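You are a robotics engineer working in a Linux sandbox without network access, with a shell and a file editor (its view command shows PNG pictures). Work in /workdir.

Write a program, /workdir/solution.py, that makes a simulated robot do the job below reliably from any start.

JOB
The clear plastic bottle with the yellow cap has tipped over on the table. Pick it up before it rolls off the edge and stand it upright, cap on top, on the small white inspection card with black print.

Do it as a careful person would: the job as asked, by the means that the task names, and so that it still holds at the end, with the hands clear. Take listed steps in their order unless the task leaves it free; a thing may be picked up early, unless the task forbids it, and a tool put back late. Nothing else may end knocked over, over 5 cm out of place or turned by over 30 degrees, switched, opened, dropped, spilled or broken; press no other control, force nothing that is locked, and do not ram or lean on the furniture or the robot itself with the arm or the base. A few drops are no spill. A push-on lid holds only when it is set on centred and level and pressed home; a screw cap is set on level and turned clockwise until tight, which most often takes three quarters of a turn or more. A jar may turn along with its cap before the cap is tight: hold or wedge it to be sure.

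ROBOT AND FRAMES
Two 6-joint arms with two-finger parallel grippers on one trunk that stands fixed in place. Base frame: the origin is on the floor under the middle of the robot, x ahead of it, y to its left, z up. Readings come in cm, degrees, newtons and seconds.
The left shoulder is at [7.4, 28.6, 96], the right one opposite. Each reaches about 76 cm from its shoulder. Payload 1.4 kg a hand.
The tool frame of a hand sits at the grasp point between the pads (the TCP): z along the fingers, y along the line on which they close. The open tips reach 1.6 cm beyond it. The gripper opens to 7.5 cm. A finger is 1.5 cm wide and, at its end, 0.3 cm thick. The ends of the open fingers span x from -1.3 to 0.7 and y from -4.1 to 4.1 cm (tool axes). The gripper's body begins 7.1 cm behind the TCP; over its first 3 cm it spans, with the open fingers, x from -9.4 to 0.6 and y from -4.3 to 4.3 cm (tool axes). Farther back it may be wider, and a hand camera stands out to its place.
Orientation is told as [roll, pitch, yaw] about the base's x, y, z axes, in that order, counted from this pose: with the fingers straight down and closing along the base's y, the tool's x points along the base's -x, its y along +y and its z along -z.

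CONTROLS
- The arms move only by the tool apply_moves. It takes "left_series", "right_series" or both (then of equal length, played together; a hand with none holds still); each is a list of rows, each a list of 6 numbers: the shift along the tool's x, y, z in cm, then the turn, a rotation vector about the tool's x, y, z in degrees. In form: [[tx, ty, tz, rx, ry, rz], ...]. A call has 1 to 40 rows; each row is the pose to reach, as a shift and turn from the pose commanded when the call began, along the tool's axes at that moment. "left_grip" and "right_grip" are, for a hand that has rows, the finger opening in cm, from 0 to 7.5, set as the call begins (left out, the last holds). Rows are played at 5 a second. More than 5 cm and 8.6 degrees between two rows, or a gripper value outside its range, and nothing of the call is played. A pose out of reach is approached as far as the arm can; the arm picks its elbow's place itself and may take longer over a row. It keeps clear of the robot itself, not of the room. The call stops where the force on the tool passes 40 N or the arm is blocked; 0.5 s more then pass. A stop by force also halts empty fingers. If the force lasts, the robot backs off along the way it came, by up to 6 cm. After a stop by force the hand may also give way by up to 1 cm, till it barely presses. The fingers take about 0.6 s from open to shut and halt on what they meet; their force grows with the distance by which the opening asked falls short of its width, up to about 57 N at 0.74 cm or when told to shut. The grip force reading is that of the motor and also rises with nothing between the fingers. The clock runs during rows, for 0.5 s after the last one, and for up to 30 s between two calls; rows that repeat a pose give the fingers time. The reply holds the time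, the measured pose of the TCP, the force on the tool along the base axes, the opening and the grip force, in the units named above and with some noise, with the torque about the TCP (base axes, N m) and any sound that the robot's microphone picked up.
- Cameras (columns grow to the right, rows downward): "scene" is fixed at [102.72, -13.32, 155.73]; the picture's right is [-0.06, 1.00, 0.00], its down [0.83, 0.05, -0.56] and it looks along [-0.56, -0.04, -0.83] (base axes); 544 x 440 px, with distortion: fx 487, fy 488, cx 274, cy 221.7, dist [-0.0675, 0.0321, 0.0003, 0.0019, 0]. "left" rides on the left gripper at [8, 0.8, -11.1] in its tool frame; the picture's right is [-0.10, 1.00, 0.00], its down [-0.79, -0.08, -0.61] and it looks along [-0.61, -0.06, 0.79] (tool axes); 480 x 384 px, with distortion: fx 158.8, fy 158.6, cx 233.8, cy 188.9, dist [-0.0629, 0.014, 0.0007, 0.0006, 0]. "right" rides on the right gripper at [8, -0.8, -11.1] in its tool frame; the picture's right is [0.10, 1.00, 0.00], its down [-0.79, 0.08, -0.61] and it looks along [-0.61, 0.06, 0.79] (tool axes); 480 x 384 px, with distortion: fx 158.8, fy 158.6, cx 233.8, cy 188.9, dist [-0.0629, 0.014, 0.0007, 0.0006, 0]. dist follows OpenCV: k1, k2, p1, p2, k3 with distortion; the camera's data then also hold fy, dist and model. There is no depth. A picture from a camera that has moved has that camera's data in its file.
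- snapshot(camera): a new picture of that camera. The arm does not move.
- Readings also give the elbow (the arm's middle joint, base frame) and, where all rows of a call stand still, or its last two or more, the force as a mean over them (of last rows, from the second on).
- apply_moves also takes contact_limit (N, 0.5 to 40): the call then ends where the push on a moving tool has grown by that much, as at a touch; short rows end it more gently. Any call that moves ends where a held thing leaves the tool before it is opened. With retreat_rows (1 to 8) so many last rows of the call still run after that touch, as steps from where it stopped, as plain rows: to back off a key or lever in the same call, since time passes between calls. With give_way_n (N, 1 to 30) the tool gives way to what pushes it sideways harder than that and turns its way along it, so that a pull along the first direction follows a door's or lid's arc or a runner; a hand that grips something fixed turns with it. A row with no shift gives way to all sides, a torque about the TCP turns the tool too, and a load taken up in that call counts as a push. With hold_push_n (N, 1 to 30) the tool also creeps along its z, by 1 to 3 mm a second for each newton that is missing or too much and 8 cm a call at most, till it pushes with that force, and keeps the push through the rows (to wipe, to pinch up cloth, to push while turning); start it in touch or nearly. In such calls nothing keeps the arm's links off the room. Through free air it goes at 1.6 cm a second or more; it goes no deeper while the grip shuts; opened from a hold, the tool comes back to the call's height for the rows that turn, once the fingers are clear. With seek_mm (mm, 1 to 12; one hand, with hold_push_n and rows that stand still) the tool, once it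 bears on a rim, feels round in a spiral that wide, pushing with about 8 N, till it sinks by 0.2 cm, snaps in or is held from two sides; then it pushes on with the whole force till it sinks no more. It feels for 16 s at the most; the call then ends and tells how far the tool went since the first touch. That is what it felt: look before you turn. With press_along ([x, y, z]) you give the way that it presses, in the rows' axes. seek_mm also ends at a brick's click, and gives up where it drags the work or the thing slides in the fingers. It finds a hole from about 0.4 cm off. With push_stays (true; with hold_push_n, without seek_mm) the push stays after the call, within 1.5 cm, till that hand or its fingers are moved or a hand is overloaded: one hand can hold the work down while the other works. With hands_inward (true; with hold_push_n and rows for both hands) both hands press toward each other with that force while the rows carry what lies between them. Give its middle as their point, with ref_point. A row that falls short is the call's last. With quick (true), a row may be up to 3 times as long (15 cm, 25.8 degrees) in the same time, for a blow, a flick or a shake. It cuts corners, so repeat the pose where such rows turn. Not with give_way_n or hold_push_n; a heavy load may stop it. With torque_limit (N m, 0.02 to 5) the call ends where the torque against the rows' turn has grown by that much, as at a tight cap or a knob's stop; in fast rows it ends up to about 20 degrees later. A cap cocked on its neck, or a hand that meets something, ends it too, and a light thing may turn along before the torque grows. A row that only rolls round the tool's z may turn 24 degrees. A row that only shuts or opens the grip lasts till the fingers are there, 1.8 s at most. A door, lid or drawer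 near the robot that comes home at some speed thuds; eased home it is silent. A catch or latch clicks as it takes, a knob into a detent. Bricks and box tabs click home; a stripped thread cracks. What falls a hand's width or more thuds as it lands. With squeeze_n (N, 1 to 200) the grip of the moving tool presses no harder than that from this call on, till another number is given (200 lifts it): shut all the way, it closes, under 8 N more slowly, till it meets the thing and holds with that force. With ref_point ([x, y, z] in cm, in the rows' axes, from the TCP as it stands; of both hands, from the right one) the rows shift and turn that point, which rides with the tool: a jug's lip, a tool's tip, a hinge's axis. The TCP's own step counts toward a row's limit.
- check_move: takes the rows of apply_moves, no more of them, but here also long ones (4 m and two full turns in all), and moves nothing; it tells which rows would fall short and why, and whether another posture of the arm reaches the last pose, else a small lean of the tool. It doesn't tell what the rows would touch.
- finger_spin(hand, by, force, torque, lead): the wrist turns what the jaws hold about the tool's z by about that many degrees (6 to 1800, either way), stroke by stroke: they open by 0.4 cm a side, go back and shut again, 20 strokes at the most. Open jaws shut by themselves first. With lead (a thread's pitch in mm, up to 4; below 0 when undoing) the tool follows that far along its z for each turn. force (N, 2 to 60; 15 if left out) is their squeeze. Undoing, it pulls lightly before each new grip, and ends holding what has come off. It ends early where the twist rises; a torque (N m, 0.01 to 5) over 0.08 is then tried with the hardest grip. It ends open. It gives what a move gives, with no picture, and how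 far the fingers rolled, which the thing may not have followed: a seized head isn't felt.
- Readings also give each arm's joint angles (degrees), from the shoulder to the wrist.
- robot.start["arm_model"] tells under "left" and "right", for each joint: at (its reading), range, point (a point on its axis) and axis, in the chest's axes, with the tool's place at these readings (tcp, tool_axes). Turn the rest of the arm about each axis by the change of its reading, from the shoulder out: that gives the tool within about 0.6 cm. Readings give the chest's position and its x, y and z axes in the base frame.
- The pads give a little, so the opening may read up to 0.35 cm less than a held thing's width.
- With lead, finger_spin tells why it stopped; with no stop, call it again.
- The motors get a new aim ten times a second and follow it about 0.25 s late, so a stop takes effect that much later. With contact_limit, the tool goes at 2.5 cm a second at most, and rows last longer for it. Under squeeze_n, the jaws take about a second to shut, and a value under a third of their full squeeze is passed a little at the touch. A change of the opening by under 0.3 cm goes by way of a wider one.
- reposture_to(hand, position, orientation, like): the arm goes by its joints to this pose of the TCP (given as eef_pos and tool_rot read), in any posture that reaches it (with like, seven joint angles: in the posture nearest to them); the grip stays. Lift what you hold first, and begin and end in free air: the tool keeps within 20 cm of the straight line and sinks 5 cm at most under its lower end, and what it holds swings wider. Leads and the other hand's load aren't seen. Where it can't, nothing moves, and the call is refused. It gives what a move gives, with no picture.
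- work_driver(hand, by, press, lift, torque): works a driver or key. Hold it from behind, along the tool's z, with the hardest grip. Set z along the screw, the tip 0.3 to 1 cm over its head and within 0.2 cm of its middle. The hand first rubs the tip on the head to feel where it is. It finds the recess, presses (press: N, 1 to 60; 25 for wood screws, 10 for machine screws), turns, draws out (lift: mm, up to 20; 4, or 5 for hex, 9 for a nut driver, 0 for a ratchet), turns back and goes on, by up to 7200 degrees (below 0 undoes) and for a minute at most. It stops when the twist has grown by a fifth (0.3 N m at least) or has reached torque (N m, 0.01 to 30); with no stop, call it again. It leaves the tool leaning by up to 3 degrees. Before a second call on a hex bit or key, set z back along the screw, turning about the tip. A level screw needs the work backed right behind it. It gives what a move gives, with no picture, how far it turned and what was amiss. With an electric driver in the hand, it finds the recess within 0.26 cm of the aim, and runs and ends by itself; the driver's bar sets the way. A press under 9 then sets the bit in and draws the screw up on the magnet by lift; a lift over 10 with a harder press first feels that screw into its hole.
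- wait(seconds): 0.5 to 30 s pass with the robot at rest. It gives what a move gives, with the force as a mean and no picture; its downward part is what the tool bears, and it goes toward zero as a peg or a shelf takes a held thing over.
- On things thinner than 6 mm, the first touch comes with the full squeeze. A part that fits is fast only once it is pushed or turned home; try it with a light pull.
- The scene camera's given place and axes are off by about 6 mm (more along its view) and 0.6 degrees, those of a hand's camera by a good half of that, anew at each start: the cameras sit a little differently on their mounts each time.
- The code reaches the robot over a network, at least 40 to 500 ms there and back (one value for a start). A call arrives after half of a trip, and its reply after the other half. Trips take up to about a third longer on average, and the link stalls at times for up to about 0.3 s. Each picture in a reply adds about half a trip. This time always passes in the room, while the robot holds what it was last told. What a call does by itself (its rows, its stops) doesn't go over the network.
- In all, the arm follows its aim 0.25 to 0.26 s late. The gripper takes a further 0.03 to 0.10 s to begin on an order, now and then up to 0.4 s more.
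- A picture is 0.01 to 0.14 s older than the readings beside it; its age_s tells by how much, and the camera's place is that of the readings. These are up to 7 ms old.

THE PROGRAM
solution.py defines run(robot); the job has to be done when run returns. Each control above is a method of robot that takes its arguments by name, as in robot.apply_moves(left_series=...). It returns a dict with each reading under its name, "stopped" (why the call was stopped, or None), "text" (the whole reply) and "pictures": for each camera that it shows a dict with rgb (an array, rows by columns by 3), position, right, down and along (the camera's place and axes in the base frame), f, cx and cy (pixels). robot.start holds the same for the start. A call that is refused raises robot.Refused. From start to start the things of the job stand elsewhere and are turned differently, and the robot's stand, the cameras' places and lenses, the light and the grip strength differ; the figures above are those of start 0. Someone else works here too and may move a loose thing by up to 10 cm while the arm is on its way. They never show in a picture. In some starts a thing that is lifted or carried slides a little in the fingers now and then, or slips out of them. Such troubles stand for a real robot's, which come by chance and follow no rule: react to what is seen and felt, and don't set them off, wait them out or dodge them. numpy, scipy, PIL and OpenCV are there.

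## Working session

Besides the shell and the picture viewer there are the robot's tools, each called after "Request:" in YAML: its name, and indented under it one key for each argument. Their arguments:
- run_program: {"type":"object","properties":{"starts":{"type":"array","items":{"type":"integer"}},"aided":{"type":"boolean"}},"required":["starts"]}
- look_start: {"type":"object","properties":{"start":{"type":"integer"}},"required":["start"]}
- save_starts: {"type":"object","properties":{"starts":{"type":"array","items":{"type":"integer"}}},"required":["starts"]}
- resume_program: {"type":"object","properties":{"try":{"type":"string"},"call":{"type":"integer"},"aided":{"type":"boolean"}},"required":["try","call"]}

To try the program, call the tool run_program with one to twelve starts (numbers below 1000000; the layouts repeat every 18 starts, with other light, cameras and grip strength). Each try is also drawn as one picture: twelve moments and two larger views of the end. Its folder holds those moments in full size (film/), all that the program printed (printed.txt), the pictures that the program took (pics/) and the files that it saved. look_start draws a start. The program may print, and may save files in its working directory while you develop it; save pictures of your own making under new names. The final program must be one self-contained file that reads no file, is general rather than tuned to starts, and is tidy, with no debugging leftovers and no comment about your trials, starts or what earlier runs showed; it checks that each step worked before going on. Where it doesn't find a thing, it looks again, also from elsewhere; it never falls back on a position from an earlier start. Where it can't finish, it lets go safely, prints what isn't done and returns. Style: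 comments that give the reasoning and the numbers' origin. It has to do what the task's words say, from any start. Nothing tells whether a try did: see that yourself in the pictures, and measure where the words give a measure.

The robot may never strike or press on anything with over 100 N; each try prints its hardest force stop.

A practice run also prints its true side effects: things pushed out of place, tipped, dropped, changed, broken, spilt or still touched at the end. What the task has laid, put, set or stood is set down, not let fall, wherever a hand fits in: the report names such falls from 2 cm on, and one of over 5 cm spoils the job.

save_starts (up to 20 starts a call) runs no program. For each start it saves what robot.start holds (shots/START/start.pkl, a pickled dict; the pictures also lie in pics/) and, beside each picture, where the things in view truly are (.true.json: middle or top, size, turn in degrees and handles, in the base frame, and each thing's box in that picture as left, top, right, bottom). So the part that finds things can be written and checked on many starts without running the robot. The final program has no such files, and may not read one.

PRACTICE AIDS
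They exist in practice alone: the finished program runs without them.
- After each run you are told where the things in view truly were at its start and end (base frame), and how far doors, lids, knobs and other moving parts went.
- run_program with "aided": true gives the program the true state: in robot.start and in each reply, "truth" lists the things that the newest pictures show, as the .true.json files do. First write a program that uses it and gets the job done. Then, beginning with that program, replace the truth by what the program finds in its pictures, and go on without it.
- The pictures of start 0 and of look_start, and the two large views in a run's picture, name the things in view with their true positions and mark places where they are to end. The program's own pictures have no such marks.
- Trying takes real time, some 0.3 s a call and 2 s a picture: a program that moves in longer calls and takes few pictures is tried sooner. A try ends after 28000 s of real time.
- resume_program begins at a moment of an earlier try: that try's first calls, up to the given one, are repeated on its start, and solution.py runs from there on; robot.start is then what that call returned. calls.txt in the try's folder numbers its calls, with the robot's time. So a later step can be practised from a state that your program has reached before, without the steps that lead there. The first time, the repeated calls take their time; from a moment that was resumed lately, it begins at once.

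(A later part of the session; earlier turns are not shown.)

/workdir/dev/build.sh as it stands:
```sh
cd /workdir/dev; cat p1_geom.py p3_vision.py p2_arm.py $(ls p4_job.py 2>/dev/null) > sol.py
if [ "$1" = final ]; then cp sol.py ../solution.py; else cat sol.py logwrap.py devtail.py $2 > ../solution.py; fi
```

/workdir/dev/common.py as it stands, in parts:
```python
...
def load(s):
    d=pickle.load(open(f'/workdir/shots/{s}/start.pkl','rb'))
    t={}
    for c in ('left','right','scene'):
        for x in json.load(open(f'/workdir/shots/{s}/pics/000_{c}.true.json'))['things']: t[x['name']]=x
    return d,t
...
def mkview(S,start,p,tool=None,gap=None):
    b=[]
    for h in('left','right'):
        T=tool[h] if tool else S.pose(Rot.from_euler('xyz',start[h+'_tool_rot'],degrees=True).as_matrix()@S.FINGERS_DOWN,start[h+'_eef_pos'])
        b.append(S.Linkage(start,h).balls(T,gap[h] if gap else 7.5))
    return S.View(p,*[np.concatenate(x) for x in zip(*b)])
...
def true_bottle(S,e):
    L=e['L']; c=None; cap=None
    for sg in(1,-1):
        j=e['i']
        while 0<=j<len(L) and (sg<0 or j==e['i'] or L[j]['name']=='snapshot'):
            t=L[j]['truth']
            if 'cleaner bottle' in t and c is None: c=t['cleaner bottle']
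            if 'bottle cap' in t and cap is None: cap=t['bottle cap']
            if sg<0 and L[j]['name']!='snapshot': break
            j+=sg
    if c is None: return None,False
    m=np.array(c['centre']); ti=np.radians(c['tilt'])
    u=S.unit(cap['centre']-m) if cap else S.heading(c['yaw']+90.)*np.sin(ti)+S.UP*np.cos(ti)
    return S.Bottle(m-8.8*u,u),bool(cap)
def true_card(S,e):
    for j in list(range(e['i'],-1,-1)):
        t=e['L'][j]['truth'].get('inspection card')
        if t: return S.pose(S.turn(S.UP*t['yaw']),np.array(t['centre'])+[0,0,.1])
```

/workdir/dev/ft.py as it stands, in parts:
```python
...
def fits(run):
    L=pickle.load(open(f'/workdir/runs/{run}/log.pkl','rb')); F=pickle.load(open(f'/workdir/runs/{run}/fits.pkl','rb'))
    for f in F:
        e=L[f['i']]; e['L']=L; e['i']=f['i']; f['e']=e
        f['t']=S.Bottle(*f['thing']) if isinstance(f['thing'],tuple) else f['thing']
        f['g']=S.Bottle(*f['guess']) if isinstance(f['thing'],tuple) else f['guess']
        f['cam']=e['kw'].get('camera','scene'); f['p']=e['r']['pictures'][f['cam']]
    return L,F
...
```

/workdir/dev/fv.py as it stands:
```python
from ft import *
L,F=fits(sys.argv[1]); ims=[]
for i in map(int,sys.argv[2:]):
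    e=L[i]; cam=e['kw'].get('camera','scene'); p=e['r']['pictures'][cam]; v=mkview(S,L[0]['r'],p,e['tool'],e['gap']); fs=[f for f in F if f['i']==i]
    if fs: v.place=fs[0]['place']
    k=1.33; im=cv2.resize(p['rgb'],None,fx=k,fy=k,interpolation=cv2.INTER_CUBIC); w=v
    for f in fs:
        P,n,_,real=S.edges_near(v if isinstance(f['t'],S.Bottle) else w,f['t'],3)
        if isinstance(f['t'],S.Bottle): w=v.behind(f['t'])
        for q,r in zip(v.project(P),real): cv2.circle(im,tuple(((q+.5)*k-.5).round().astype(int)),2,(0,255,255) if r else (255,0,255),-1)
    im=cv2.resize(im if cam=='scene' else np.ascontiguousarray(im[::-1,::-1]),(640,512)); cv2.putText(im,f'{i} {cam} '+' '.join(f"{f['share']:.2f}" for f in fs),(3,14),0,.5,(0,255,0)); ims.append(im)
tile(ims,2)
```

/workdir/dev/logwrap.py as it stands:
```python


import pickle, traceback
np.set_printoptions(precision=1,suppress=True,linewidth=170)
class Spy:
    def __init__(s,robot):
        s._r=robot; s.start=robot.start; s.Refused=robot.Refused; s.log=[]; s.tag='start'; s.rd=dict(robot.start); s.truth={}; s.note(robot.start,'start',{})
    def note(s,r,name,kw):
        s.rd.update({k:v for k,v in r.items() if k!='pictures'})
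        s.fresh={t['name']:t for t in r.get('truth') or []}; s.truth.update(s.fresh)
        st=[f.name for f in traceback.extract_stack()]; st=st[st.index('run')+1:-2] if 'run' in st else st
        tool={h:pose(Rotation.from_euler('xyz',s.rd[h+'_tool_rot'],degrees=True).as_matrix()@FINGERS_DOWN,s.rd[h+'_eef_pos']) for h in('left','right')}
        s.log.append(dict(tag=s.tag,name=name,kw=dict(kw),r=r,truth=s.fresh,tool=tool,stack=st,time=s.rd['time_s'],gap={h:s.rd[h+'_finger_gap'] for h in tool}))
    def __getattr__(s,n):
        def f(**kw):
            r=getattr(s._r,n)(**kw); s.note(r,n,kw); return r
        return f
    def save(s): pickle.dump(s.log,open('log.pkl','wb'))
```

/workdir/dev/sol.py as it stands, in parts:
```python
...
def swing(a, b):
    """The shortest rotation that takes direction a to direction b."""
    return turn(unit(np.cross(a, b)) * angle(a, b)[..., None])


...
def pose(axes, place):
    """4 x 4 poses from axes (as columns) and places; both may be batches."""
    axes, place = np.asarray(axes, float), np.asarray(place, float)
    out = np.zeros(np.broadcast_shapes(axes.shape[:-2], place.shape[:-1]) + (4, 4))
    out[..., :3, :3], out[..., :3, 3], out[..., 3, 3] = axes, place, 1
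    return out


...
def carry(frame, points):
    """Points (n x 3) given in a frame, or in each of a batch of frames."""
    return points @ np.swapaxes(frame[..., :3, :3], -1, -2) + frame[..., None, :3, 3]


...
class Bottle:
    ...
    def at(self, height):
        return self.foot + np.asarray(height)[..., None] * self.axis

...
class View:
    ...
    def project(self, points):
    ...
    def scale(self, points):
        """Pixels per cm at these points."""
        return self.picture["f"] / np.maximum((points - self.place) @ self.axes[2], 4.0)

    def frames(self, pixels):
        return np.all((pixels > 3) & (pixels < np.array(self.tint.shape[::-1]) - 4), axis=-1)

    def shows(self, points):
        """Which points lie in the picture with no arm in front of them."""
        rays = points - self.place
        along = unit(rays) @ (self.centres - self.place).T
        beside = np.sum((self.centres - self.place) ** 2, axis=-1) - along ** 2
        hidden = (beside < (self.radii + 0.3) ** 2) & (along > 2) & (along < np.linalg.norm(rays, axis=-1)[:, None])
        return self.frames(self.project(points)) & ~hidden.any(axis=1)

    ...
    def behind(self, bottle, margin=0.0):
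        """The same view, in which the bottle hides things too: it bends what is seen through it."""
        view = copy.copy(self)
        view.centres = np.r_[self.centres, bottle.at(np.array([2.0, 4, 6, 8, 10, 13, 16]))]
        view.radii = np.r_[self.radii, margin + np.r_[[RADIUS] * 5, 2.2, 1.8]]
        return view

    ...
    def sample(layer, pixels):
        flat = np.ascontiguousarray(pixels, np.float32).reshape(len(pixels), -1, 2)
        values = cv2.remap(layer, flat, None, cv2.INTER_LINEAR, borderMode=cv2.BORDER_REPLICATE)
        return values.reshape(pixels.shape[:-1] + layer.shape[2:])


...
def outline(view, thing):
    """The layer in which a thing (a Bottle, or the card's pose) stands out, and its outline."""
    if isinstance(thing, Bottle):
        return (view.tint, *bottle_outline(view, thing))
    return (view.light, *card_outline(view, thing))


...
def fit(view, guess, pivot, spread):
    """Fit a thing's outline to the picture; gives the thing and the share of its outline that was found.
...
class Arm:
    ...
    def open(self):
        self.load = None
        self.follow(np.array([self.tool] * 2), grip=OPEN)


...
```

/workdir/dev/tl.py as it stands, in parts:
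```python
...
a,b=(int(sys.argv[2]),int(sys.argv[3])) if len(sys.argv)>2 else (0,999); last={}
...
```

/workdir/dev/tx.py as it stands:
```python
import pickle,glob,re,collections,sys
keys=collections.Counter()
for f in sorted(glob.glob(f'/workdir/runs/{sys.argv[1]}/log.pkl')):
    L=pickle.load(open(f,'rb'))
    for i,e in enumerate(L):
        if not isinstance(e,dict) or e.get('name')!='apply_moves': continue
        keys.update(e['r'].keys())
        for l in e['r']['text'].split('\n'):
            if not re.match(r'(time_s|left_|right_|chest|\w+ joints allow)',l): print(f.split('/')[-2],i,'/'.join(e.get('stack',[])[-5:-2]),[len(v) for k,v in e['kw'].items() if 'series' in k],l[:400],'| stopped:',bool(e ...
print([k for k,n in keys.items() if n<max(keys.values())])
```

```bash
cd /workdir/dev && python ft.py 019_start3 28 50 | grep -v see_load; python ft.py 019_start21 28 50| grep -v see_load; python tl.py 019_start28 | cut -c1-110; python tx.py '019_*'; python tl.py 019_start14 | cut -c1-150
```

```text
33 right stand/aim_at_card 0.92 [ 60.33 -15.41  76.56] [-0.04 -0.01  1.  ] from [ 59.11 -16.02  76.2 ] mount [ 0.3  0.1 -0. ]
36 right stand/aim_at_card 0.87 [ 60.32 -15.59  76.53] [-0.04 -0.01  1.  ] from [ 60.33 -15.41  76.56] mount [ 0.3  0.1 -0. ]
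40 right let_go/fit_bottle 0.86 [ 60.18 -15.68  77.05] [-0.04 -0.01  1.  ] from [ 60.28 -15.67  77.04] mount [0.3 0.1 0. ]
42 right stand/fit_bottle 0.86 [ 60.4  -15.67  77.58] [-0.04 -0.01  1.  ] from [ 60.18 -15.68  77.05] mount [0.3 0.1 0. ]
42 right step/stand 1.0 [ 58.34 -15.48  77.67] [-0.05 -0.01  1.  ] from [ 60.32 -15.59  76.53] mount [0.3 0.1 0. ]
44 scene still_stands/fit_bottle 0.87 [ 60.09 -16.37  75.4 ] [0. 0. 1.] from [ 60.4  -15.67  76.  ] mount [0. 0. 0.]
44 scene locate_card/find_card 0.98 [ 59.25 -16.04  76.99] [-0.02  0.    1.  ] from [ 60.32 -15.59  76.53] mount [0. 0. 0.]
29 right stand/aim_at_card 0.27 [ 53.44 -10.18  78.11] [ 0.   -0.01  1.  ] from [ 50.69 -10.32  76.2 ] mount [-0.3  0.2 -1. ]
30 right locate_card/find_card 0.96 [ 59.85 -10.54  76.07] [0.09 0.02 1.  ] from [ 59.  -10.   76.2] mount [-0.3  0.2 -1. ]
34 right stand/aim_at_card 0.75 [60.09 -9.49 75.4 ] [0.1 0.  1. ] from [ 59.85 -10.54  76.2 ] mount [-0.3  0.2 -1. ]
35 right locate_card/find_card 1.0 [ 58.63 -15.81  77.19] [-0.05 -0.    1.  ] from [ 60.  -15.   76.2] mount [-0.3  0.2 -1. ]
38 right stand/aim_at_card 1.0 [ 58.61 -16.02  77.17] [-0.04  0.    1.  ] from [ 58.63 -15.81  76.2 ] mount [-0.3  0.2 -1. ]
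41 right stand/aim_at_card 1.0 [ 58.49 -15.39  77.24] [-0.04 -0.01  1.  ] from [ 58.61 -16.02  77.17] mount [-0.3  0.2 -1. ]
46 right let_go/fit_bottle 0.76 [ 58.78 -15.18  77.  ] [-0.02 -0.    1.  ] from [ 58.57 -15.3   77.19] mount [-0.2  0.2 -1. ]
48 right stand/fit_bottle 0.88 [ 58.87 -15.25  77.42] [-0.02 -0.01  1.  ] from [ 58.78 -15.18  77.  ] mount [-0.2  0.2 -1. ]
48 right step/stand 1.0 [ 58.55 -15.38  77.56] [-0.04 -0.01  1.  ] from [ 58.49 -15.39  77.24] mount [-0.2  0.2 -1. ]
50 scene still_stands/fit_bottle 0.85 [ 58.92 -15.18  76.86] [-0. -0.  1.] from [ 58.87 -15.25  76.  ] mount [0. 0. 0.]
50 scene locate_card/find_card 0.71 [ 46.82 -18.18  76.57] [-0.  0.  1.] from [ 47.  -17.   76.2] mount [0. 0. 0.]
50 scene locate_card/find_card 1.0 [ 58.62 -15.52  77.3 ] [-0.04 -0.01  1.  ] from [ 58.49 -15.39  77.24] mount [0. 0. 0.]
0  start []  
1 step/step/pick/send_free/travel/fly l 5.1 12 [55.9 14.7 92.5] gap 7.49 ([72.7, 13.1, 78.8], -90.0, 91) [-4.6
2 step/step/pick/look snapshot ['left']  
3 step/step/pick/move/fly l 8.9 9 [64.7 12.8 84.2] gap 7.49 ([72.7, 13.1, 78.8], -90.0, 91) [-1.5 -0.1  9.5]  
4 step/step/pick/look snapshot ['left']  
5 step/step/pick/move/fly l 12.4 7 [68.6 13.  78.8] gap 7.49 ([72.7, 13.1, 78.8], -90.0, 91) [-2.8 -0.1  3. ] 
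6 step/step/pick/shut l 14.4 4 [68.7 13.1 78.8] gap 5.58 ([72.8, 12.9, 78.8], -89.0, 91) [-2.8 -0.3  2.9]   
7 step/step/pick l 16.5 5 [68.8 13.  81.7] gap 5.58 ([72.8, 12.9, 81.5], -89.0, 91) [-2.6 -0.3  3. ]   
8 step/step/hand_over l 18.9 6 [70.6 10.  82.4] gap 5.54 ([74.7, 9.2, 82.5], -102.0, 89) [-2.6 -0.   3.3]   
9 step/step/hand_over l 21.1 6 [72.5  6.2 83.7] gap 5.54 ([76.2, 4.5, 84.3], -115.0, 81) [-2.5  0.1  3.4]   
10 step/step/hand_over l 23.4 6 [73.3  2.5 85.1] gap 5.54 ([76.3, -0.3, 86.2], -127.0, 73) [-2.4  0.   3.5]   
11 step/step/hand_over l 25.5 5 [72.3  0.5 85. ] gap 5.54 ([74.8, -2.6, 86.1], -135.0, 70) [-2.2  0.   3.5]   
12 step/step/hand_over l 27.6 5 [70.6 -1.1 86.2] gap 5.54 ([72.6, -4.5, 87.5], -140.0, 67) [-2.2 -0.1  3.5]   
13 step/step/hand_over l 29.8 5 [69.  -1.7 86.4] gap 5.54 ([70.8, -5.2, 87.9], -142.0, 66) [-2.3 -0.   3.5]   
14 step/step/hand_over/travel/fly r 34.4 17 [ 63.7 -11.5  90.2] gap 7.5 ([70.7, -5.2, 87.9], -142.0, 66) [-0.7
15 step/step/hand_over/look snapshot ['right']  
16 step/step/hand_over/move/fly r 37.4 4 [67.8 -8.6 86.8] gap 7.5 ([70.6, -5.2, 88.0], -142.0, 66) [-0.8  1.6 
17 step/step/hand_over/look snapshot ['right']  
18 step/step/hand_over/move/fly r 40.6 6 [71.  -3.9 86.5] gap 7.5 ([70.6, -5.3, 88.0], -142.0, 66) [-1.   1.  
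19 step/step/hand_over/shut r 42.6 4 [71.  -3.9 86.5] gap 5.69 ([70.6, -5.3, 87.9], -142.0, 66) [-1.   0.9 -1.
20 step/step/hand_over/open l 44.0 2 [68.8 -1.8 86.5] gap 7.51 ([70.7, -5.3, 87.8], -142.0, 66) [-2.2 -0.   3.
21 step/step/hand_over/clear_away l 46.1 5 [65.1  3.9 87.8] gap 7.51 ([70.7, -5.3, 87.6], -142.0, 66) [-2.1 -0
22 step/step/hand_over/clear_away/park/travel/fly l 51.0 18 [ 33.9  30.  100.2] gap 7.51 ([70.5, -5.3, 86.5], 
23 step/step/stand r 53.3 6 [71.9 -8.4 85.5] gap 5.69 ([71.5, -9.4, 87.0], -139.0, 54) [-0.9  0.8 -1.4]   
24 step/step/stand r 55.6 6 [ 72.9 -15.1  86.6] gap 5.69 ([72.5, -15.8, 88.4], -136.0, 37) [-1.2  0.7 -1.3]   
25 step/step/stand r 57.8 6 [ 72.5 -21.2  87.1] gap 5.69 ([72.0, -21.6, 89.0], -134.0, 21) [-1.4  0.6 -1.3]   
26 step/step/stand r 60.2 6 [ 71.2 -24.6  87.1] gap 5.69 ([70.8, -24.8, 89.1], -134.0, 13) [-1.6  0.4 -1.3]   
27 step/step/stand r 62.3 5 [ 69.4 -26.5  87.1] gap 5.69 ([68.9, -26.6, 89.2], -134.0, 8) [-1.7  0.4 -1.4]   
28 step/step/stand r 64.6 5 [ 67.1 -28.4  87.1] gap 5.69 ([66.6, -28.5, 89.3], -135.0, 4) [-1.7  0.2 -1.4]   
29 step/step/stand r 66.6 5 [ 64.3 -29.5  87.3] gap 5.63 ([63.7, -29.6, 89.5], -139.0, 4) [-1.7  0.1 -1.5]   
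30 step/step/stand/aim_at_card/look snapshot ['right']  
31 step/step/stand/move/fly r 70.0 5 [ 63.9 -25.8  86.5] gap 5.63 ([63.3, -26.1, 88.7], -143.0, 4) [-1.7 -0.1 
32 step/step/stand/move/fly r 72.0 4 [ 63.4 -22.8  85.6] gap 5.63 ([62.9, -23.1, 87.9], -147.0, 3) [-1.8 -0.2 
33 step/step/stand/move/fly r 73.8 4 [ 63.  -19.7  84.7] gap 5.63 ([62.4, -19.9, 86.9], -150.0, 3) [-1.7 -0.1 
34 step/step/stand/aim_at_card/look snapshot ['right']  
35 step/step/stand/touch_down/touch_down r 77.3 6 [ 63.1 -19.6  82.8] gap 5.63 ([62.6, -19.8, 85.2], -149.0, 5
36 step/step/stand/touch_down/touch_down r 79.0 3 [ 63.4 -19.4  82.9] gap 5.63 ([62.8, -19.7, 85.2], -149.0, 6
37 step/step/stand/touch_down/touch_down r 80.5 2 [ 63.1 -19.4  82.9] gap 5.63 ([62.6, -19.7, 85.2], -149.0, 5
38 step/step/stand/let_go/open r 81.9 2 [ 63.  -19.4  82.9] gap 7.49 ([63.3, -19.5, 85.0], -149.0, 0) [-2.  -0
39 step/step/stand/let_go/look snapshot ['right']  
40 step/step/stand/let_go r 86.4 12 [ 52.4 -21.4  88.2] gap 7.49 ([63.3, -19.5, 85.0], -149.0, 0) [-1.8 -0.2 1
41 step/step/stand/look snapshot ['right']  
42 step/step/stand/clear_away r 89.7 5 [ 46.4 -22.5  91.5] gap 7.49 ([63.3, -19.5, 85.0], -149.0, 0) [-1.2 -0.
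43 step/step/stand/clear_away/park/travel/fly r 92.9 10 [ 33.9 -30.   99.8] gap 7.49 ([63.3, -19.5, 85.0], -14
44 step/step/stand/still_stands/look snapshot ['scene']  
019_start14 7 step/pick/follow [5] stopped in row 5 (left hand): the held thing left the tool; the commanded pose is now the measured one | stopped: True
019_start14 19 step/pick/follow [5] stopped in row 5 (left hand): the held thing left the tool; the commanded pose is now the measured one | stopped: True
019_start14 51 step/step/stand [3] right hand out of reach, approached as far as the arm can: row 1 (row 1: the arm can't take that pose from this posture; short by 0.0 cm and 4.0 degrees) | stopped: False
["left joints allow a turn about the tool's z of", 'left_mean force', 'right_mean force', "right joints allow a turn about the tool's z of", 'stopped in row 5 (left hand)', 'right hand out of reach, approached as far as the arm can']
0  start []  
1 step/step/pick/send_free/travel/fly l 4.7 12 [60.  12.4 92.4] gap 7.49 ([72.7, 11.9, 78.8], -90.0, 91) [-0.4 -0.4 18.6]   
2 step/step/pick/look snapshot ['left']  
3 step/step/pick/move/fly l 7.0 7 [65.  12.4 84.5] gap 7.49 ([72.7, 11.9, 78.8], -90.0, 91) [-0.9 -0.1  9.5]   
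4 step/step/pick/look snapshot ['left']  
5 step/step/pick/move/fly l 9.4 7 [68.7 12.  79.2] gap 7.49 ([72.7, 11.9, 78.8], -90.0, 91) [-2.3  0.1  3.3]   
6 step/step/pick/shut l 11.0 4 [68.8 12.  79.3] gap 5.59 ([72.8, 12.0, 78.8], -90.0, 90) [-2.3  0.2  3.3]   
7 step/step/pick l 13.6 5 [69.5 11.8 83.7] gap 0.0 ([72.2, 11.1, 78.9], -91.0, 90) [ 2.  -0.5  5.2]  stopped in row 5 (left hand): the held thing left
8 clear_away/open l 15.0 2 [69.6 11.7 83.7] gap 7.48 ([72.2, 11.1, 78.9], -91.0, 90) [ 2.1 -0.4  5.1]   
9 clear_away l 16.7 5 [64.2 12.2 88.3] gap 7.48 ([72.2, 11.1, 78.9], -91.0, 90) [ 2.3 -0.5 12.1]   
10 clear_away/park/travel/fly l 20.3 15 [ 33.8  29.9 100.1] gap 7.48 ([72.2, 11.1, 78.9], -91.0, 90) [-31.2 -18.9  30.8]   
11 clear_away/park/travel/fly r 22.7 9 [ 34.  -30.  100.2] gap 7.48 ([72.2, 11.1, 78.9], -91.0, 90) [-31.2  41.2  30.6]   
12 step/step/survey/survey/overviews/look snapshot ['scene']  
13 step/step/pick/send_free/travel/fly l 27.0 13 [60.  11.6 92.5] gap 7.48 ([72.2, 11.1, 78.9], -91.0, 90) [ 0.1 -0.1 18.3]   
14 step/step/pick/look snapshot ['left']  
15 step/step/pick/move/fly l 29.4 7 [64.5 11.4 84.8] gap 7.48 ([72.2, 11.1, 78.9], -91.0, 90) [-1.2  0.2  9.6]   
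16 step/step/pick/look snapshot ['left']  
17 step/step/pick/move/fly l 31.8 7 [68.4 11.4 79.3] gap 7.48 ([72.2, 11.1, 78.9], -91.0, 90) [-2.4 -0.   3. ]   
18 step/step/pick/shut l 33.4 4 [68.4 11.4 79.4] gap 5.7 ([72.2, 11.3, 78.9], -91.0, 90) [-2.3  0.2  3.1]   
19 step/step/pick l 35.8 5 [69.3 11.  84.1] gap 0.0 ([71.6, 11.8, 78.9], -91.0, 90) [2.4 1.  5.1]  stopped in row 5 (left hand): the held thing left t
20 clear_away/open l 37.2 2 [69.3 11.  84.2] gap 7.47 ([71.6, 11.8, 78.9], -91.0, 90) [2.4 1.  5.1]   
21 clear_away l 38.9 5 [64.2 11.6 88.9] gap 7.47 ([71.6, 11.8, 78.9], -91.0, 90) [ 2.7  0.9 12.2]   
22 clear_away/park/travel/fly l 42.5 15 [ 33.8  30.  100.2] gap 7.47 ([71.6, 11.8, 78.9], -91.0, 90) [-30.6 -18.3  30.7]   
23 step/step/survey/survey/overviews/look snapshot ['scene']  
24 step/step/pick/send_free/travel/fly l 46.7 13 [59.2 12.6 92.7] gap 7.47 ([71.6, 11.8, 78.9], -91.0, 90) [-0.8 -0.3 18.5]   
25 step/step/pick/look snapshot ['left']  
26 step/step/pick/move/fly l 49.0 7 [64.3 12.5 85. ] gap 7.47 ([71.6, 11.8, 78.9], -91.0, 90) [-1.2  0.4  9.5]   
27 step/step/pick/look snapshot ['left']  
28 step/step/pick/move/fly l 51.5 7 [67.8 12.1 79.3] gap 7.47 ([71.6, 11.8, 78.9], -91.0, 90) [-2.6  0.1  2.9]   
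29 step/step/pick/shut l 53.1 4 [67.8 12.1 79.3] gap 5.56 ([71.6, 11.9, 78.8], -92.0, 90) [-2.5  0.2  3. ]   
30 step/step/pick l 54.7 5 [67.9 12.1 82.5] gap 5.56 ([71.6, 11.9, 81.8], -92.0, 90) [-2.2  0.2  3.1]   
31 step/step/hand_over l 56.6 6 [69.5 10.6 83. ] gap 5.56 ([73.2, 10.2, 82.7], -98.0, 87) [-2.3  0.4  2.9]   
32 step/step/hand_over l 58.5 6 [70.6  8.1 83.3] gap 5.56 ([74.2, 7.3, 83.1], -106.0, 83) [-2.3  0.5  2.9]   
33 step/step/hand_over l 60.3 6 [70.4  4.8 83.4] gap 5.56 ([73.5, 3.2, 83.3], -119.0, 78) [-1.9  0.5  2.8]   
34 step/step/hand_over l 62.1 6 [68.3  0.6 84.2] gap 5.56 ([70.6, -1.7, 84.5], -133.0, 73) [-1.9  0.3  2.7]   
35 step/step/hand_over l 63.9 6 [65.7 -2.  84.6] gap 5.56 ([67.4, -4.6, 85.1], -143.0, 71) [-1.8  0.2  2.6]   
36 step/step/hand_over/travel/fly r 68.0 17 [ 60.6 -12.4  86.3] gap 7.48 ([67.3, -4.7, 85.1], -143.0, 71) [-0.1 -0.8 10.2]   
37 step/step/hand_over/look snapshot ['right']  
38 step/step/hand_over/move/fly r 70.2 5 [64.2 -8.4 83.3] gap 7.48 ([67.3, -4.7, 85.1], -143.0, 71) [-1.1  1.9  4.7]   
39 step/step/hand_over/move/fly r 71.2 2 [64.3 -8.3 83.4] gap 7.48 ([67.3, -4.7, 85.1], -143.0, 71) [-1.   1.8  4.6]   
40 step/step/hand_over/move/fly r 72.5 2 [64.4 -8.3 83.7] gap 7.48 ([67.3, -4.7, 85.1], -143.0, 71) [-0.8  1.6  4.5]   
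41 step/step/hand_over/look snapshot ['right']  
42 step/step/hand_over/move/fly r 74.8 7 [67.8 -3.7 83.1] gap 7.48 ([67.3, -4.7, 85.1], -143.0, 71) [-0.8  1.8 -1.2]   
43 step/step/hand_over/move/fly r 75.8 2 [67.8 -3.7 83. ] gap 7.48 ([67.3, -4.7, 85.1], -143.0, 71) [-0.8  1.8 -1.3]   
44 step/step/hand_over/move/fly r 77.0 2 [67.8 -3.6 83.4] gap 7.48 ([67.3, -4.7, 85.1], -143.0, 71) [-0.7  1.5 -1.3]   
45 step/step/hand_over/shut r 78.6 4 [67.8 -3.4 83.8] gap 5.54 ([67.3, -4.6, 85.0], -143.0, 71) [-0.6  0.9 -1.3]   
46 step/step/hand_over/open l 79.6 2 [65.6 -1.9 84.5] gap 7.49 ([67.2, -4.7, 84.7], -143.0, 71) [-1.7  0.1  2.7]   
47 step/step/hand_over/clear_away l 81.2 5 [62.   3.1 88. ] gap 7.49 ([67.2, -4.7, 84.7], -143.0, 71) [-1.5  0.   9.8]   
48 step/step/hand_over/clear_away/park/travel/fly l 85.1 16 [ 33.9  30.1 100.3] gap 7.49 ([67.2, -4.6, 84.7], -143.0, 71) [-27.7 -34.8  23.9]   
49 step/step/stand r 86.8 5 [67.2 -3.7 84.4] gap 5.54 ([66.7, -4.9, 85.7], -142.0, 62) [-0.8  0.8 -1.4]   
50 step/step/stand r 88.4 5 [66.3 -3.7 85.5] gap 5.54 ([65.9, -4.7, 87.0], -143.0, 48) [-1.   0.6 -1.4]   
51 step/step/stand r 90.2 3 [65.9 -3.9 84.4] gap 6.62 ([65.1, -3.2, 84.7], -139.0, 29) [ 0.7  0.9 -0.1]   
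52 clear_away/open r 91.4 2 [65.9 -3.9 84.4] gap 7.49 ([64.9, -3.2, 84.7], -139.0, 28) [ 0.9  0.9 -0.2]   
53 clear_away r 93.1 5 [62.2 -8.2 89.9] gap 7.49 ([62.7, 0.0, 84.9], -137.0, 3) [5.8 1.2 7.6]   
54 clear_away/park/travel/fly r 96.9 16 [ 34.7 -29.4 103.2] gap 7.49 ([62.6, 0.4, 84.8], -136.0, 0) [-21.7  29.8  25.4]   
55 clear_away/park/travel/move/fly r 98.3 4 [ 33.9 -30.   99.9] gap 7.49 ([62.6, 0.4, 84.8], -136.0, 0) [-23.9  30.3  22.1]   
56 step/step/survey/survey/overviews/look snapshot ['scene']  
57 step/step/pick/send_free/travel/fly r 103.2 14 [53.1 -3.5 93.6] gap 7.49 ([62.6, 0.4, 84.8], -136.0, 0) [ 3.5 -1.3 13. ]   
58 step/step/pick/look snapshot ['right']  
59 step/step/pick/move/fly r 105.7 7 [58.5 -2.4 84.8] gap 7.49 ([62.6, 0.4, 84.8], -136.0, 0) [-2.2  0.6  4.4]   
60 step/step/pick/look snapshot ['right']  
61 step/step/pick/move/fly r 108.0 6 [63.4  0.2 82.5] gap 7.49 ([62.6, 0.4, 84.8], -136.0, 0) [-1.8  0.5 -1.5]   
62 step/step/pick/shut r 109.6 4 [63.4  0.2 82.5] gap 5.52 ([62.6, 0.5, 84.8], -137.0, 0) [-1.8  0.6 -1.5]   
63 step/step/pick r 111.2 5 [63.5  0.1 85.5] gap 5.52 ([62.7, 0.4, 87.7], -136.0, 0) [-1.7  0.6 -1.4]   
64 step/step/stand r 112.7 4 [63.9 -0.8 86.5] gap 5.52 ([63.1, -0.4, 88.7], -139.0, 1) [-1.7  0.6 -1.5]   
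65 step/step/stand r 114.1 4 [64.  -3.1 87. ] gap 5.52 ([63.2, -2.8, 89.2], -148.0, 1) [-1.7  0.5 -1.5]   
66 step/step/stand/aim_at_card/look snapshot ['right']  
67 step/step/stand/move/fly r 116.4 5 [66.  -6.3 86.3] gap 5.52 ([65.2, -6.1, 88.6], -148.0, 2) [-1.8  0.5 -1.6]   
68 step/step/stand/move/fly r 118.1 5 [67.9 -9.6 85.5] gap 5.52 ([67.1, -9.4, 87.9], -149.0, 2) [-1.9  0.4 -1.6]   
69 step/step/stand/move/fly r 119.6 4 [ 69.6 -12.   85.2] gap 5.52 ([68.9, -11.8, 87.6], -149.0, 3) [-1.9  0.4 -1.6]   
70 step/step/stand/aim_at_card/look snapshot ['right']  
71 step/step/stand/touch_down/touch_down r 121.6 4 [ 69.5 -12.3  83.5] gap 5.52 ([68.7, -12.0, 85.9], -149.0, 3) [-1.9  0.5 -1.6]   
72 step/step/stand/touch_down/touch_down r 123.2 4 [ 69.7 -12.2  82.8] gap 5.52 ([68.9, -12.0, 85.2], -149.0, 5) [-1.9  0.5 -1.6]   
73 step/step/stand/touch_down/touch_down r 124.4 3 [ 70.  -12.2  82.7] gap 5.52 ([69.1, -12.0, 85.2], -149.0, 6) [-2.   0.5 -1.6]   
74 step/step/stand/touch_down/touch_down r 125.4 2 [ 69.9 -12.3  82.8] gap 5.52 ([69.0, -12.1, 85.2], -149.0, 5) [-1.9  0.4 -1.6]   
75 step/step/stand/let_go/open r 126.4 2 [ 69.8 -12.3  82.7] gap 7.51 ([69.7, -11.6, 85.0], -149.0, 0) [-2.1  0.7 -0.8]   
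76 step/step/stand/let_go/look snapshot ['right']  
77 step/step/stand/let_go r 129.8 12 [ 59.2 -15.3  87.3] gap 7.51 ([69.7, -11.6, 85.0], -149.0, 0) [-2.   0.9 11.2]   
78 step/step/stand/look snapshot ['right']  
79 step/step/stand/clear_away r 131.9 5 [ 53. -17.  90.] gap 7.51 ([69.7, -11.6, 85.0], -149.0, 0) [-1.8  0.8 18.2]   
80 step/step/stand/clear_away/park/travel/fly r 134.7 11 [ 33.9 -30.   99.8] gap 7.51 ([69.7, -11.6, 85.0], -149.0, 0) [-30.9  18.6  23.3]   
81 step/step/stand/still_stands/look snapshot ['scene']  
```

```bash
cd /workdir/dev && python fv.py 019_start3 33 36 && cp ../pics/a.png ../pics/b.png && python fv.py 019_start21 30 34 && python -c "
import cv2,numpy as np
cv2.imwrite('/workdir/pics/a.png',np.vstack([cv2.imread('/workdir/pics/b.png'),cv2.imread('/workdir/pics/a.png')]))"; python tl.py 019_start3 24 38 | cut -c1-170
```

```text
24 step/step/stand r 47.2 6 [64.7 -7.  86.7] gap 5.59 ([65.2, -8.0, 86.6], -136.0, 47) [-0.6 -0.9 -0.4]   
25 step/step/stand r 48.8 3 [64.7 -7.  86.9] gap 6.57 ([64.6, -6.3, 84.8], -134.0, 27) [ 1.7 -1.   1. ]   
26 step/step/stand r 50.4 3 [64.7 -7.1 86.9] gap 5.46 ([64.5, -6.2, 84.7], -133.0, 34) [ 1.9 -1.   1.1]   
27 step/step/stand r 52.2 5 [64.2 -9.8 87.6] gap 5.46 ([64.0, -9.0, 85.2], -132.0, 26) [ 2.  -0.8  1.1]   
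28 step/step/look snapshot ['right']  
29 step/step/stand r 55.1 6 [65.7 -9.9 90. ] gap 5.46 ([65.5, -9.3, 87.7], -133.0, 24) [ 2.  -0.8  1. ]   
30 step/step/stand r 57.1 6 [ 64.6 -10.8  90.1] gap 5.46 ([64.6, -10.7, 87.5], -143.0, 12) [ 2.2 -0.9  1. ]   
31 step/step/stand r 59.1 6 [ 61.8 -11.2  90.1] gap 5.46 ([61.9, -11.3, 87.4], -150.0, 5) [ 2.4 -0.8  1. ]   
32 step/step/stand r 61.1 6 [ 57.8 -11.4  90.3] gap 5.46 ([58.0, -11.6, 87.7], -152.0, 3) [ 2.3 -0.7  1. ]   
33 step/step/stand/aim_at_card/look snapshot ['right']  
34 step/step/stand/move/fly r 63.6 4 [ 58.9 -14.   89.1] gap 5.46 ([59.0, -13.9, 86.6], -152.0, 2) [ 2.3 -0.4  1. ]   
35 step/step/stand/move/fly r 65.1 3 [ 59.9 -15.8  88.7] gap 5.46 ([60.0, -15.7, 86.1], -152.0, 1) [ 2.3 -0.5  0.9]   
36 step/step/stand/aim_at_card/look snapshot ['right']  
37 step/step/stand/touch_down/touch_down r 68.0 6 [ 60.2 -15.9  87.5] gap 5.46 ([60.4, -15.7, 85.0], -152.0, 1) [ 2.3 -0.4  1. ]   
38 step/step/stand/touch_down/touch_down r 69.3 2 [ 59.9 -16.   87.5] gap 5.46 ([60.1, -15.9, 85.0], -152.0, 1) [ 2.3 -0.4  1. ]   
```

View /workdir/pics/a.png

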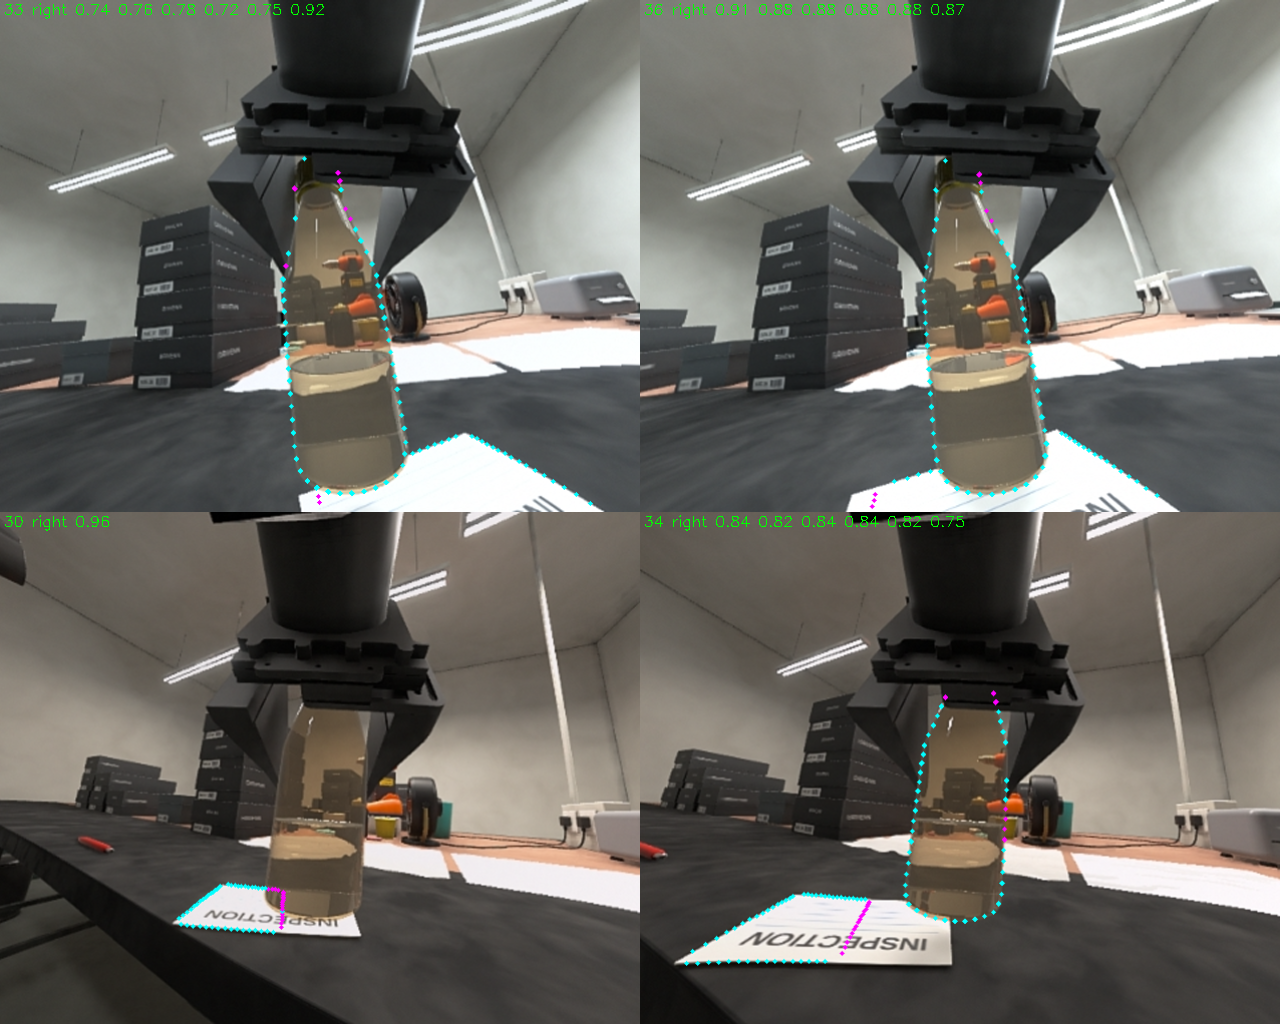

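```bash
cd /workdir/dev && sh build.sh && cat > ev7.py <<'EOF'
from ft import *
import glob
from multiprocessing import Pool
items=[]
for f in sorted(glob.glob('/workdir/runs/01[0-9]_*/log.pkl')):
    run=f.split('/')[-2]; L,F=fits(run)
    for x in F:
        if x['stack'][-1]=='aim_at_card' and not isinstance(x['t'],S.Bottle) and abs(x['g'][2,3]-S.CARD_Z)<1e-6:
            B=[y for y in F if y['i']==x['i'] and isinstance(y['t'],S.Bottle)]; T=x['e']['truth']
            if not B or 'inspection card' not in T or 'cleaner bottle' not in T: continue
            if np.linalg.norm(x['g'][:2,3]-T['inspection card']['centre'][:2])>3: continue
            b=max(B,key=lambda y:y['share'])['t']
            items.append((f"{run}:{x['i']}",{k:v for k,v in L[0]['r'].items() if k!='pictures'},x['p'],x['e']['tool'],x['e']['gap'],x['place'],b,x['g'],T,x['cam']))
pickle.dump(items,open('/tmp/cards.pkl','wb')); print(len(items))
EOF
cat > ev8.py <<'EOF'
from common import *
import sol as S
items=pickle.load(open('/tmp/cards.pkl','rb'))
def mk(neutral,occ):
    def match(view, thing, changes, blur):
        layer, points, normals, steps = S.outline(view, thing)
        P=S.carry(changes, points); pixels = view.project(P)
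        reach = normals * (1.5 + blur * view.scale(points))[:, None]
        step = view.sample(layer, pixels - reach) - view.sample(layer, pixels + reach)
        m=view.shows(P.reshape(-1,3)).reshape(P.shape[:2]) if occ else view.frames(pixels)
        return np.mean(np.where(m,np.tanh(step / steps),neutral), axis=1)
    return match
for neutral,occ in((0,0),(.5,0),(.7,0),(.7,1),(.9,1)):
    S.match=mk(neutral,occ); R=[]
    for name,st,p,tool,gap,place,b,g,T,cam in items:
        v=mkview(S,st,p,tool,gap); v.place=place
        c,s=S.fit(v.behind(b),g,S.pose(np.eye(3),tool[cam][:3,3]),np.array((1.5, 1.5, 0.8, 3.0, 3.0, 3.0)))
        rel=S.swing(c[:3,2],S.UP)@(b.at(9.)-c[:3,3]); e=rel-np.subtract(T['cleaner bottle']['centre'],T['inspection card']['centre'])
        R.append((np.linalg.norm(e[:2]),abs(e[2]),s,name))
    A=np.array([r[:3] for r in R]); print(neutral,occ,np.percentile(A[:,0],[50,90,100]).round(2).tolist(),np.percentile(A[:,1],[50,90,100]).round(2).tolist(),np.sort(A[:,2])[:8].round(2).tolist())
    print('   ',[(r[3],round(r[0],1),round(r[2],2)) for r in [(float(a),b,float(c),d) for a,b,c,d in R] if r[0]>1.3 or r[2]<.86])
EOF
python ev7.py; python ev8.py
```

```text
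108
0 0 [0.57, 1.14, 4.31] [0.24, 0.73, 6.25] [0.64, 0.64, 0.68, 0.72, 0.74, 0.87, 0.88, 0.89]
    [('013_start14:19', 1.3, 1.0), ('014_start8:42', 2.9, 0.74), ('015_start12:58', 0.6, 0.64), ('015_start16:38', 0.4, 0.68), ('015_start16:42', 0.4, 0.72), ('015_start17:54', 1.3, 1.0), ('015_start20:31', 1.8, 1.0), ('017_start1:36', 2.4, 1.0), ('017_start20:61', 1.4, 0.97), ('017_start3:31', 4.3, 0.64), ('017_start3:36', 1.6, 1.0), ('019_start3:33', 1.8, 0.92)]
0.5 0 [0.56, 1.09, 2.44] [0.24, 0.75, 6.25] [0.0, 0.68, 0.72, 0.77, 0.82, 0.87, 0.88, 0.89]
    [('013_start14:19', 1.3, 1.0), ('015_start16:38', 0.4, 0.68), ('015_start16:42', 0.4, 0.72), ('015_start17:54', 1.3, 1.0), ('015_start20:31', 1.8, 1.0), ('017_start1:36', 2.4, 1.0), ('017_start20:61', 1.0, 0.77), ('017_start3:31', 0.8, 0.82), ('017_start3:36', 1.0, 0.0), ('019_start3:33', 1.8, 0.92)]
0.7 0 [0.56, 1.09, 2.44] [0.23, 0.75, 6.25] [0.0, 0.0, 0.68, 0.72, 0.77, 0.82, 0.87, 0.88]
    [('013_start14:19', 1.3, 1.0), ('015_start16:38', 0.4, 0.68), ('015_start16:42', 0.4, 0.72), ('015_start17:54', 1.3, 1.0), ('015_start20:31', 1.2, 0.0), ('017_start1:36', 2.4, 1.0), ('017_start20:61', 1.0, 0.77), ('017_start3:31', 0.8, 0.82), ('017_start3:36', 1.0, 0.0), ('019_start3:33', 1.8, 0.92)]
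0.7 1 [0.55, 1.1, 2.44] [0.23, 0.75, 6.25] [0.0, 0.82, 0.89, 0.91, 0.92, 0.93, 0.94, 0.96]
    [('013_start14:19', 1.3, 1.0), ('015_start17:54', 1.3, 1.0), ('015_start20:31', 1.8, 1.0), ('017_start1:36', 2.4, 1.0), ('017_start3:31', 0.8, 0.82), ('017_start3:36', 1.0, 0.0), ('019_start3:33', 1.8, 0.92)]
0.9 1 [0.55, 1.12, 2.44] [0.23, 0.75, 6.25] [0.0, 0.82, 0.89, 0.91, 0.91, 0.92, 0.94, 0.96]
    [('013_start14:19', 1.3, 1.0), ('015_start17:54', 1.3, 1.0), ('015_start20:31', 1.8, 1.0), ('017_start1:36', 2.4, 1.0), ('017_start3:31', 0.8, 0.82), ('017_start3:36', 1.0, 0.0), ('019_start28:30', 1.5, 1.0), ('019_start3:33', 1.8, 0.92)]
```

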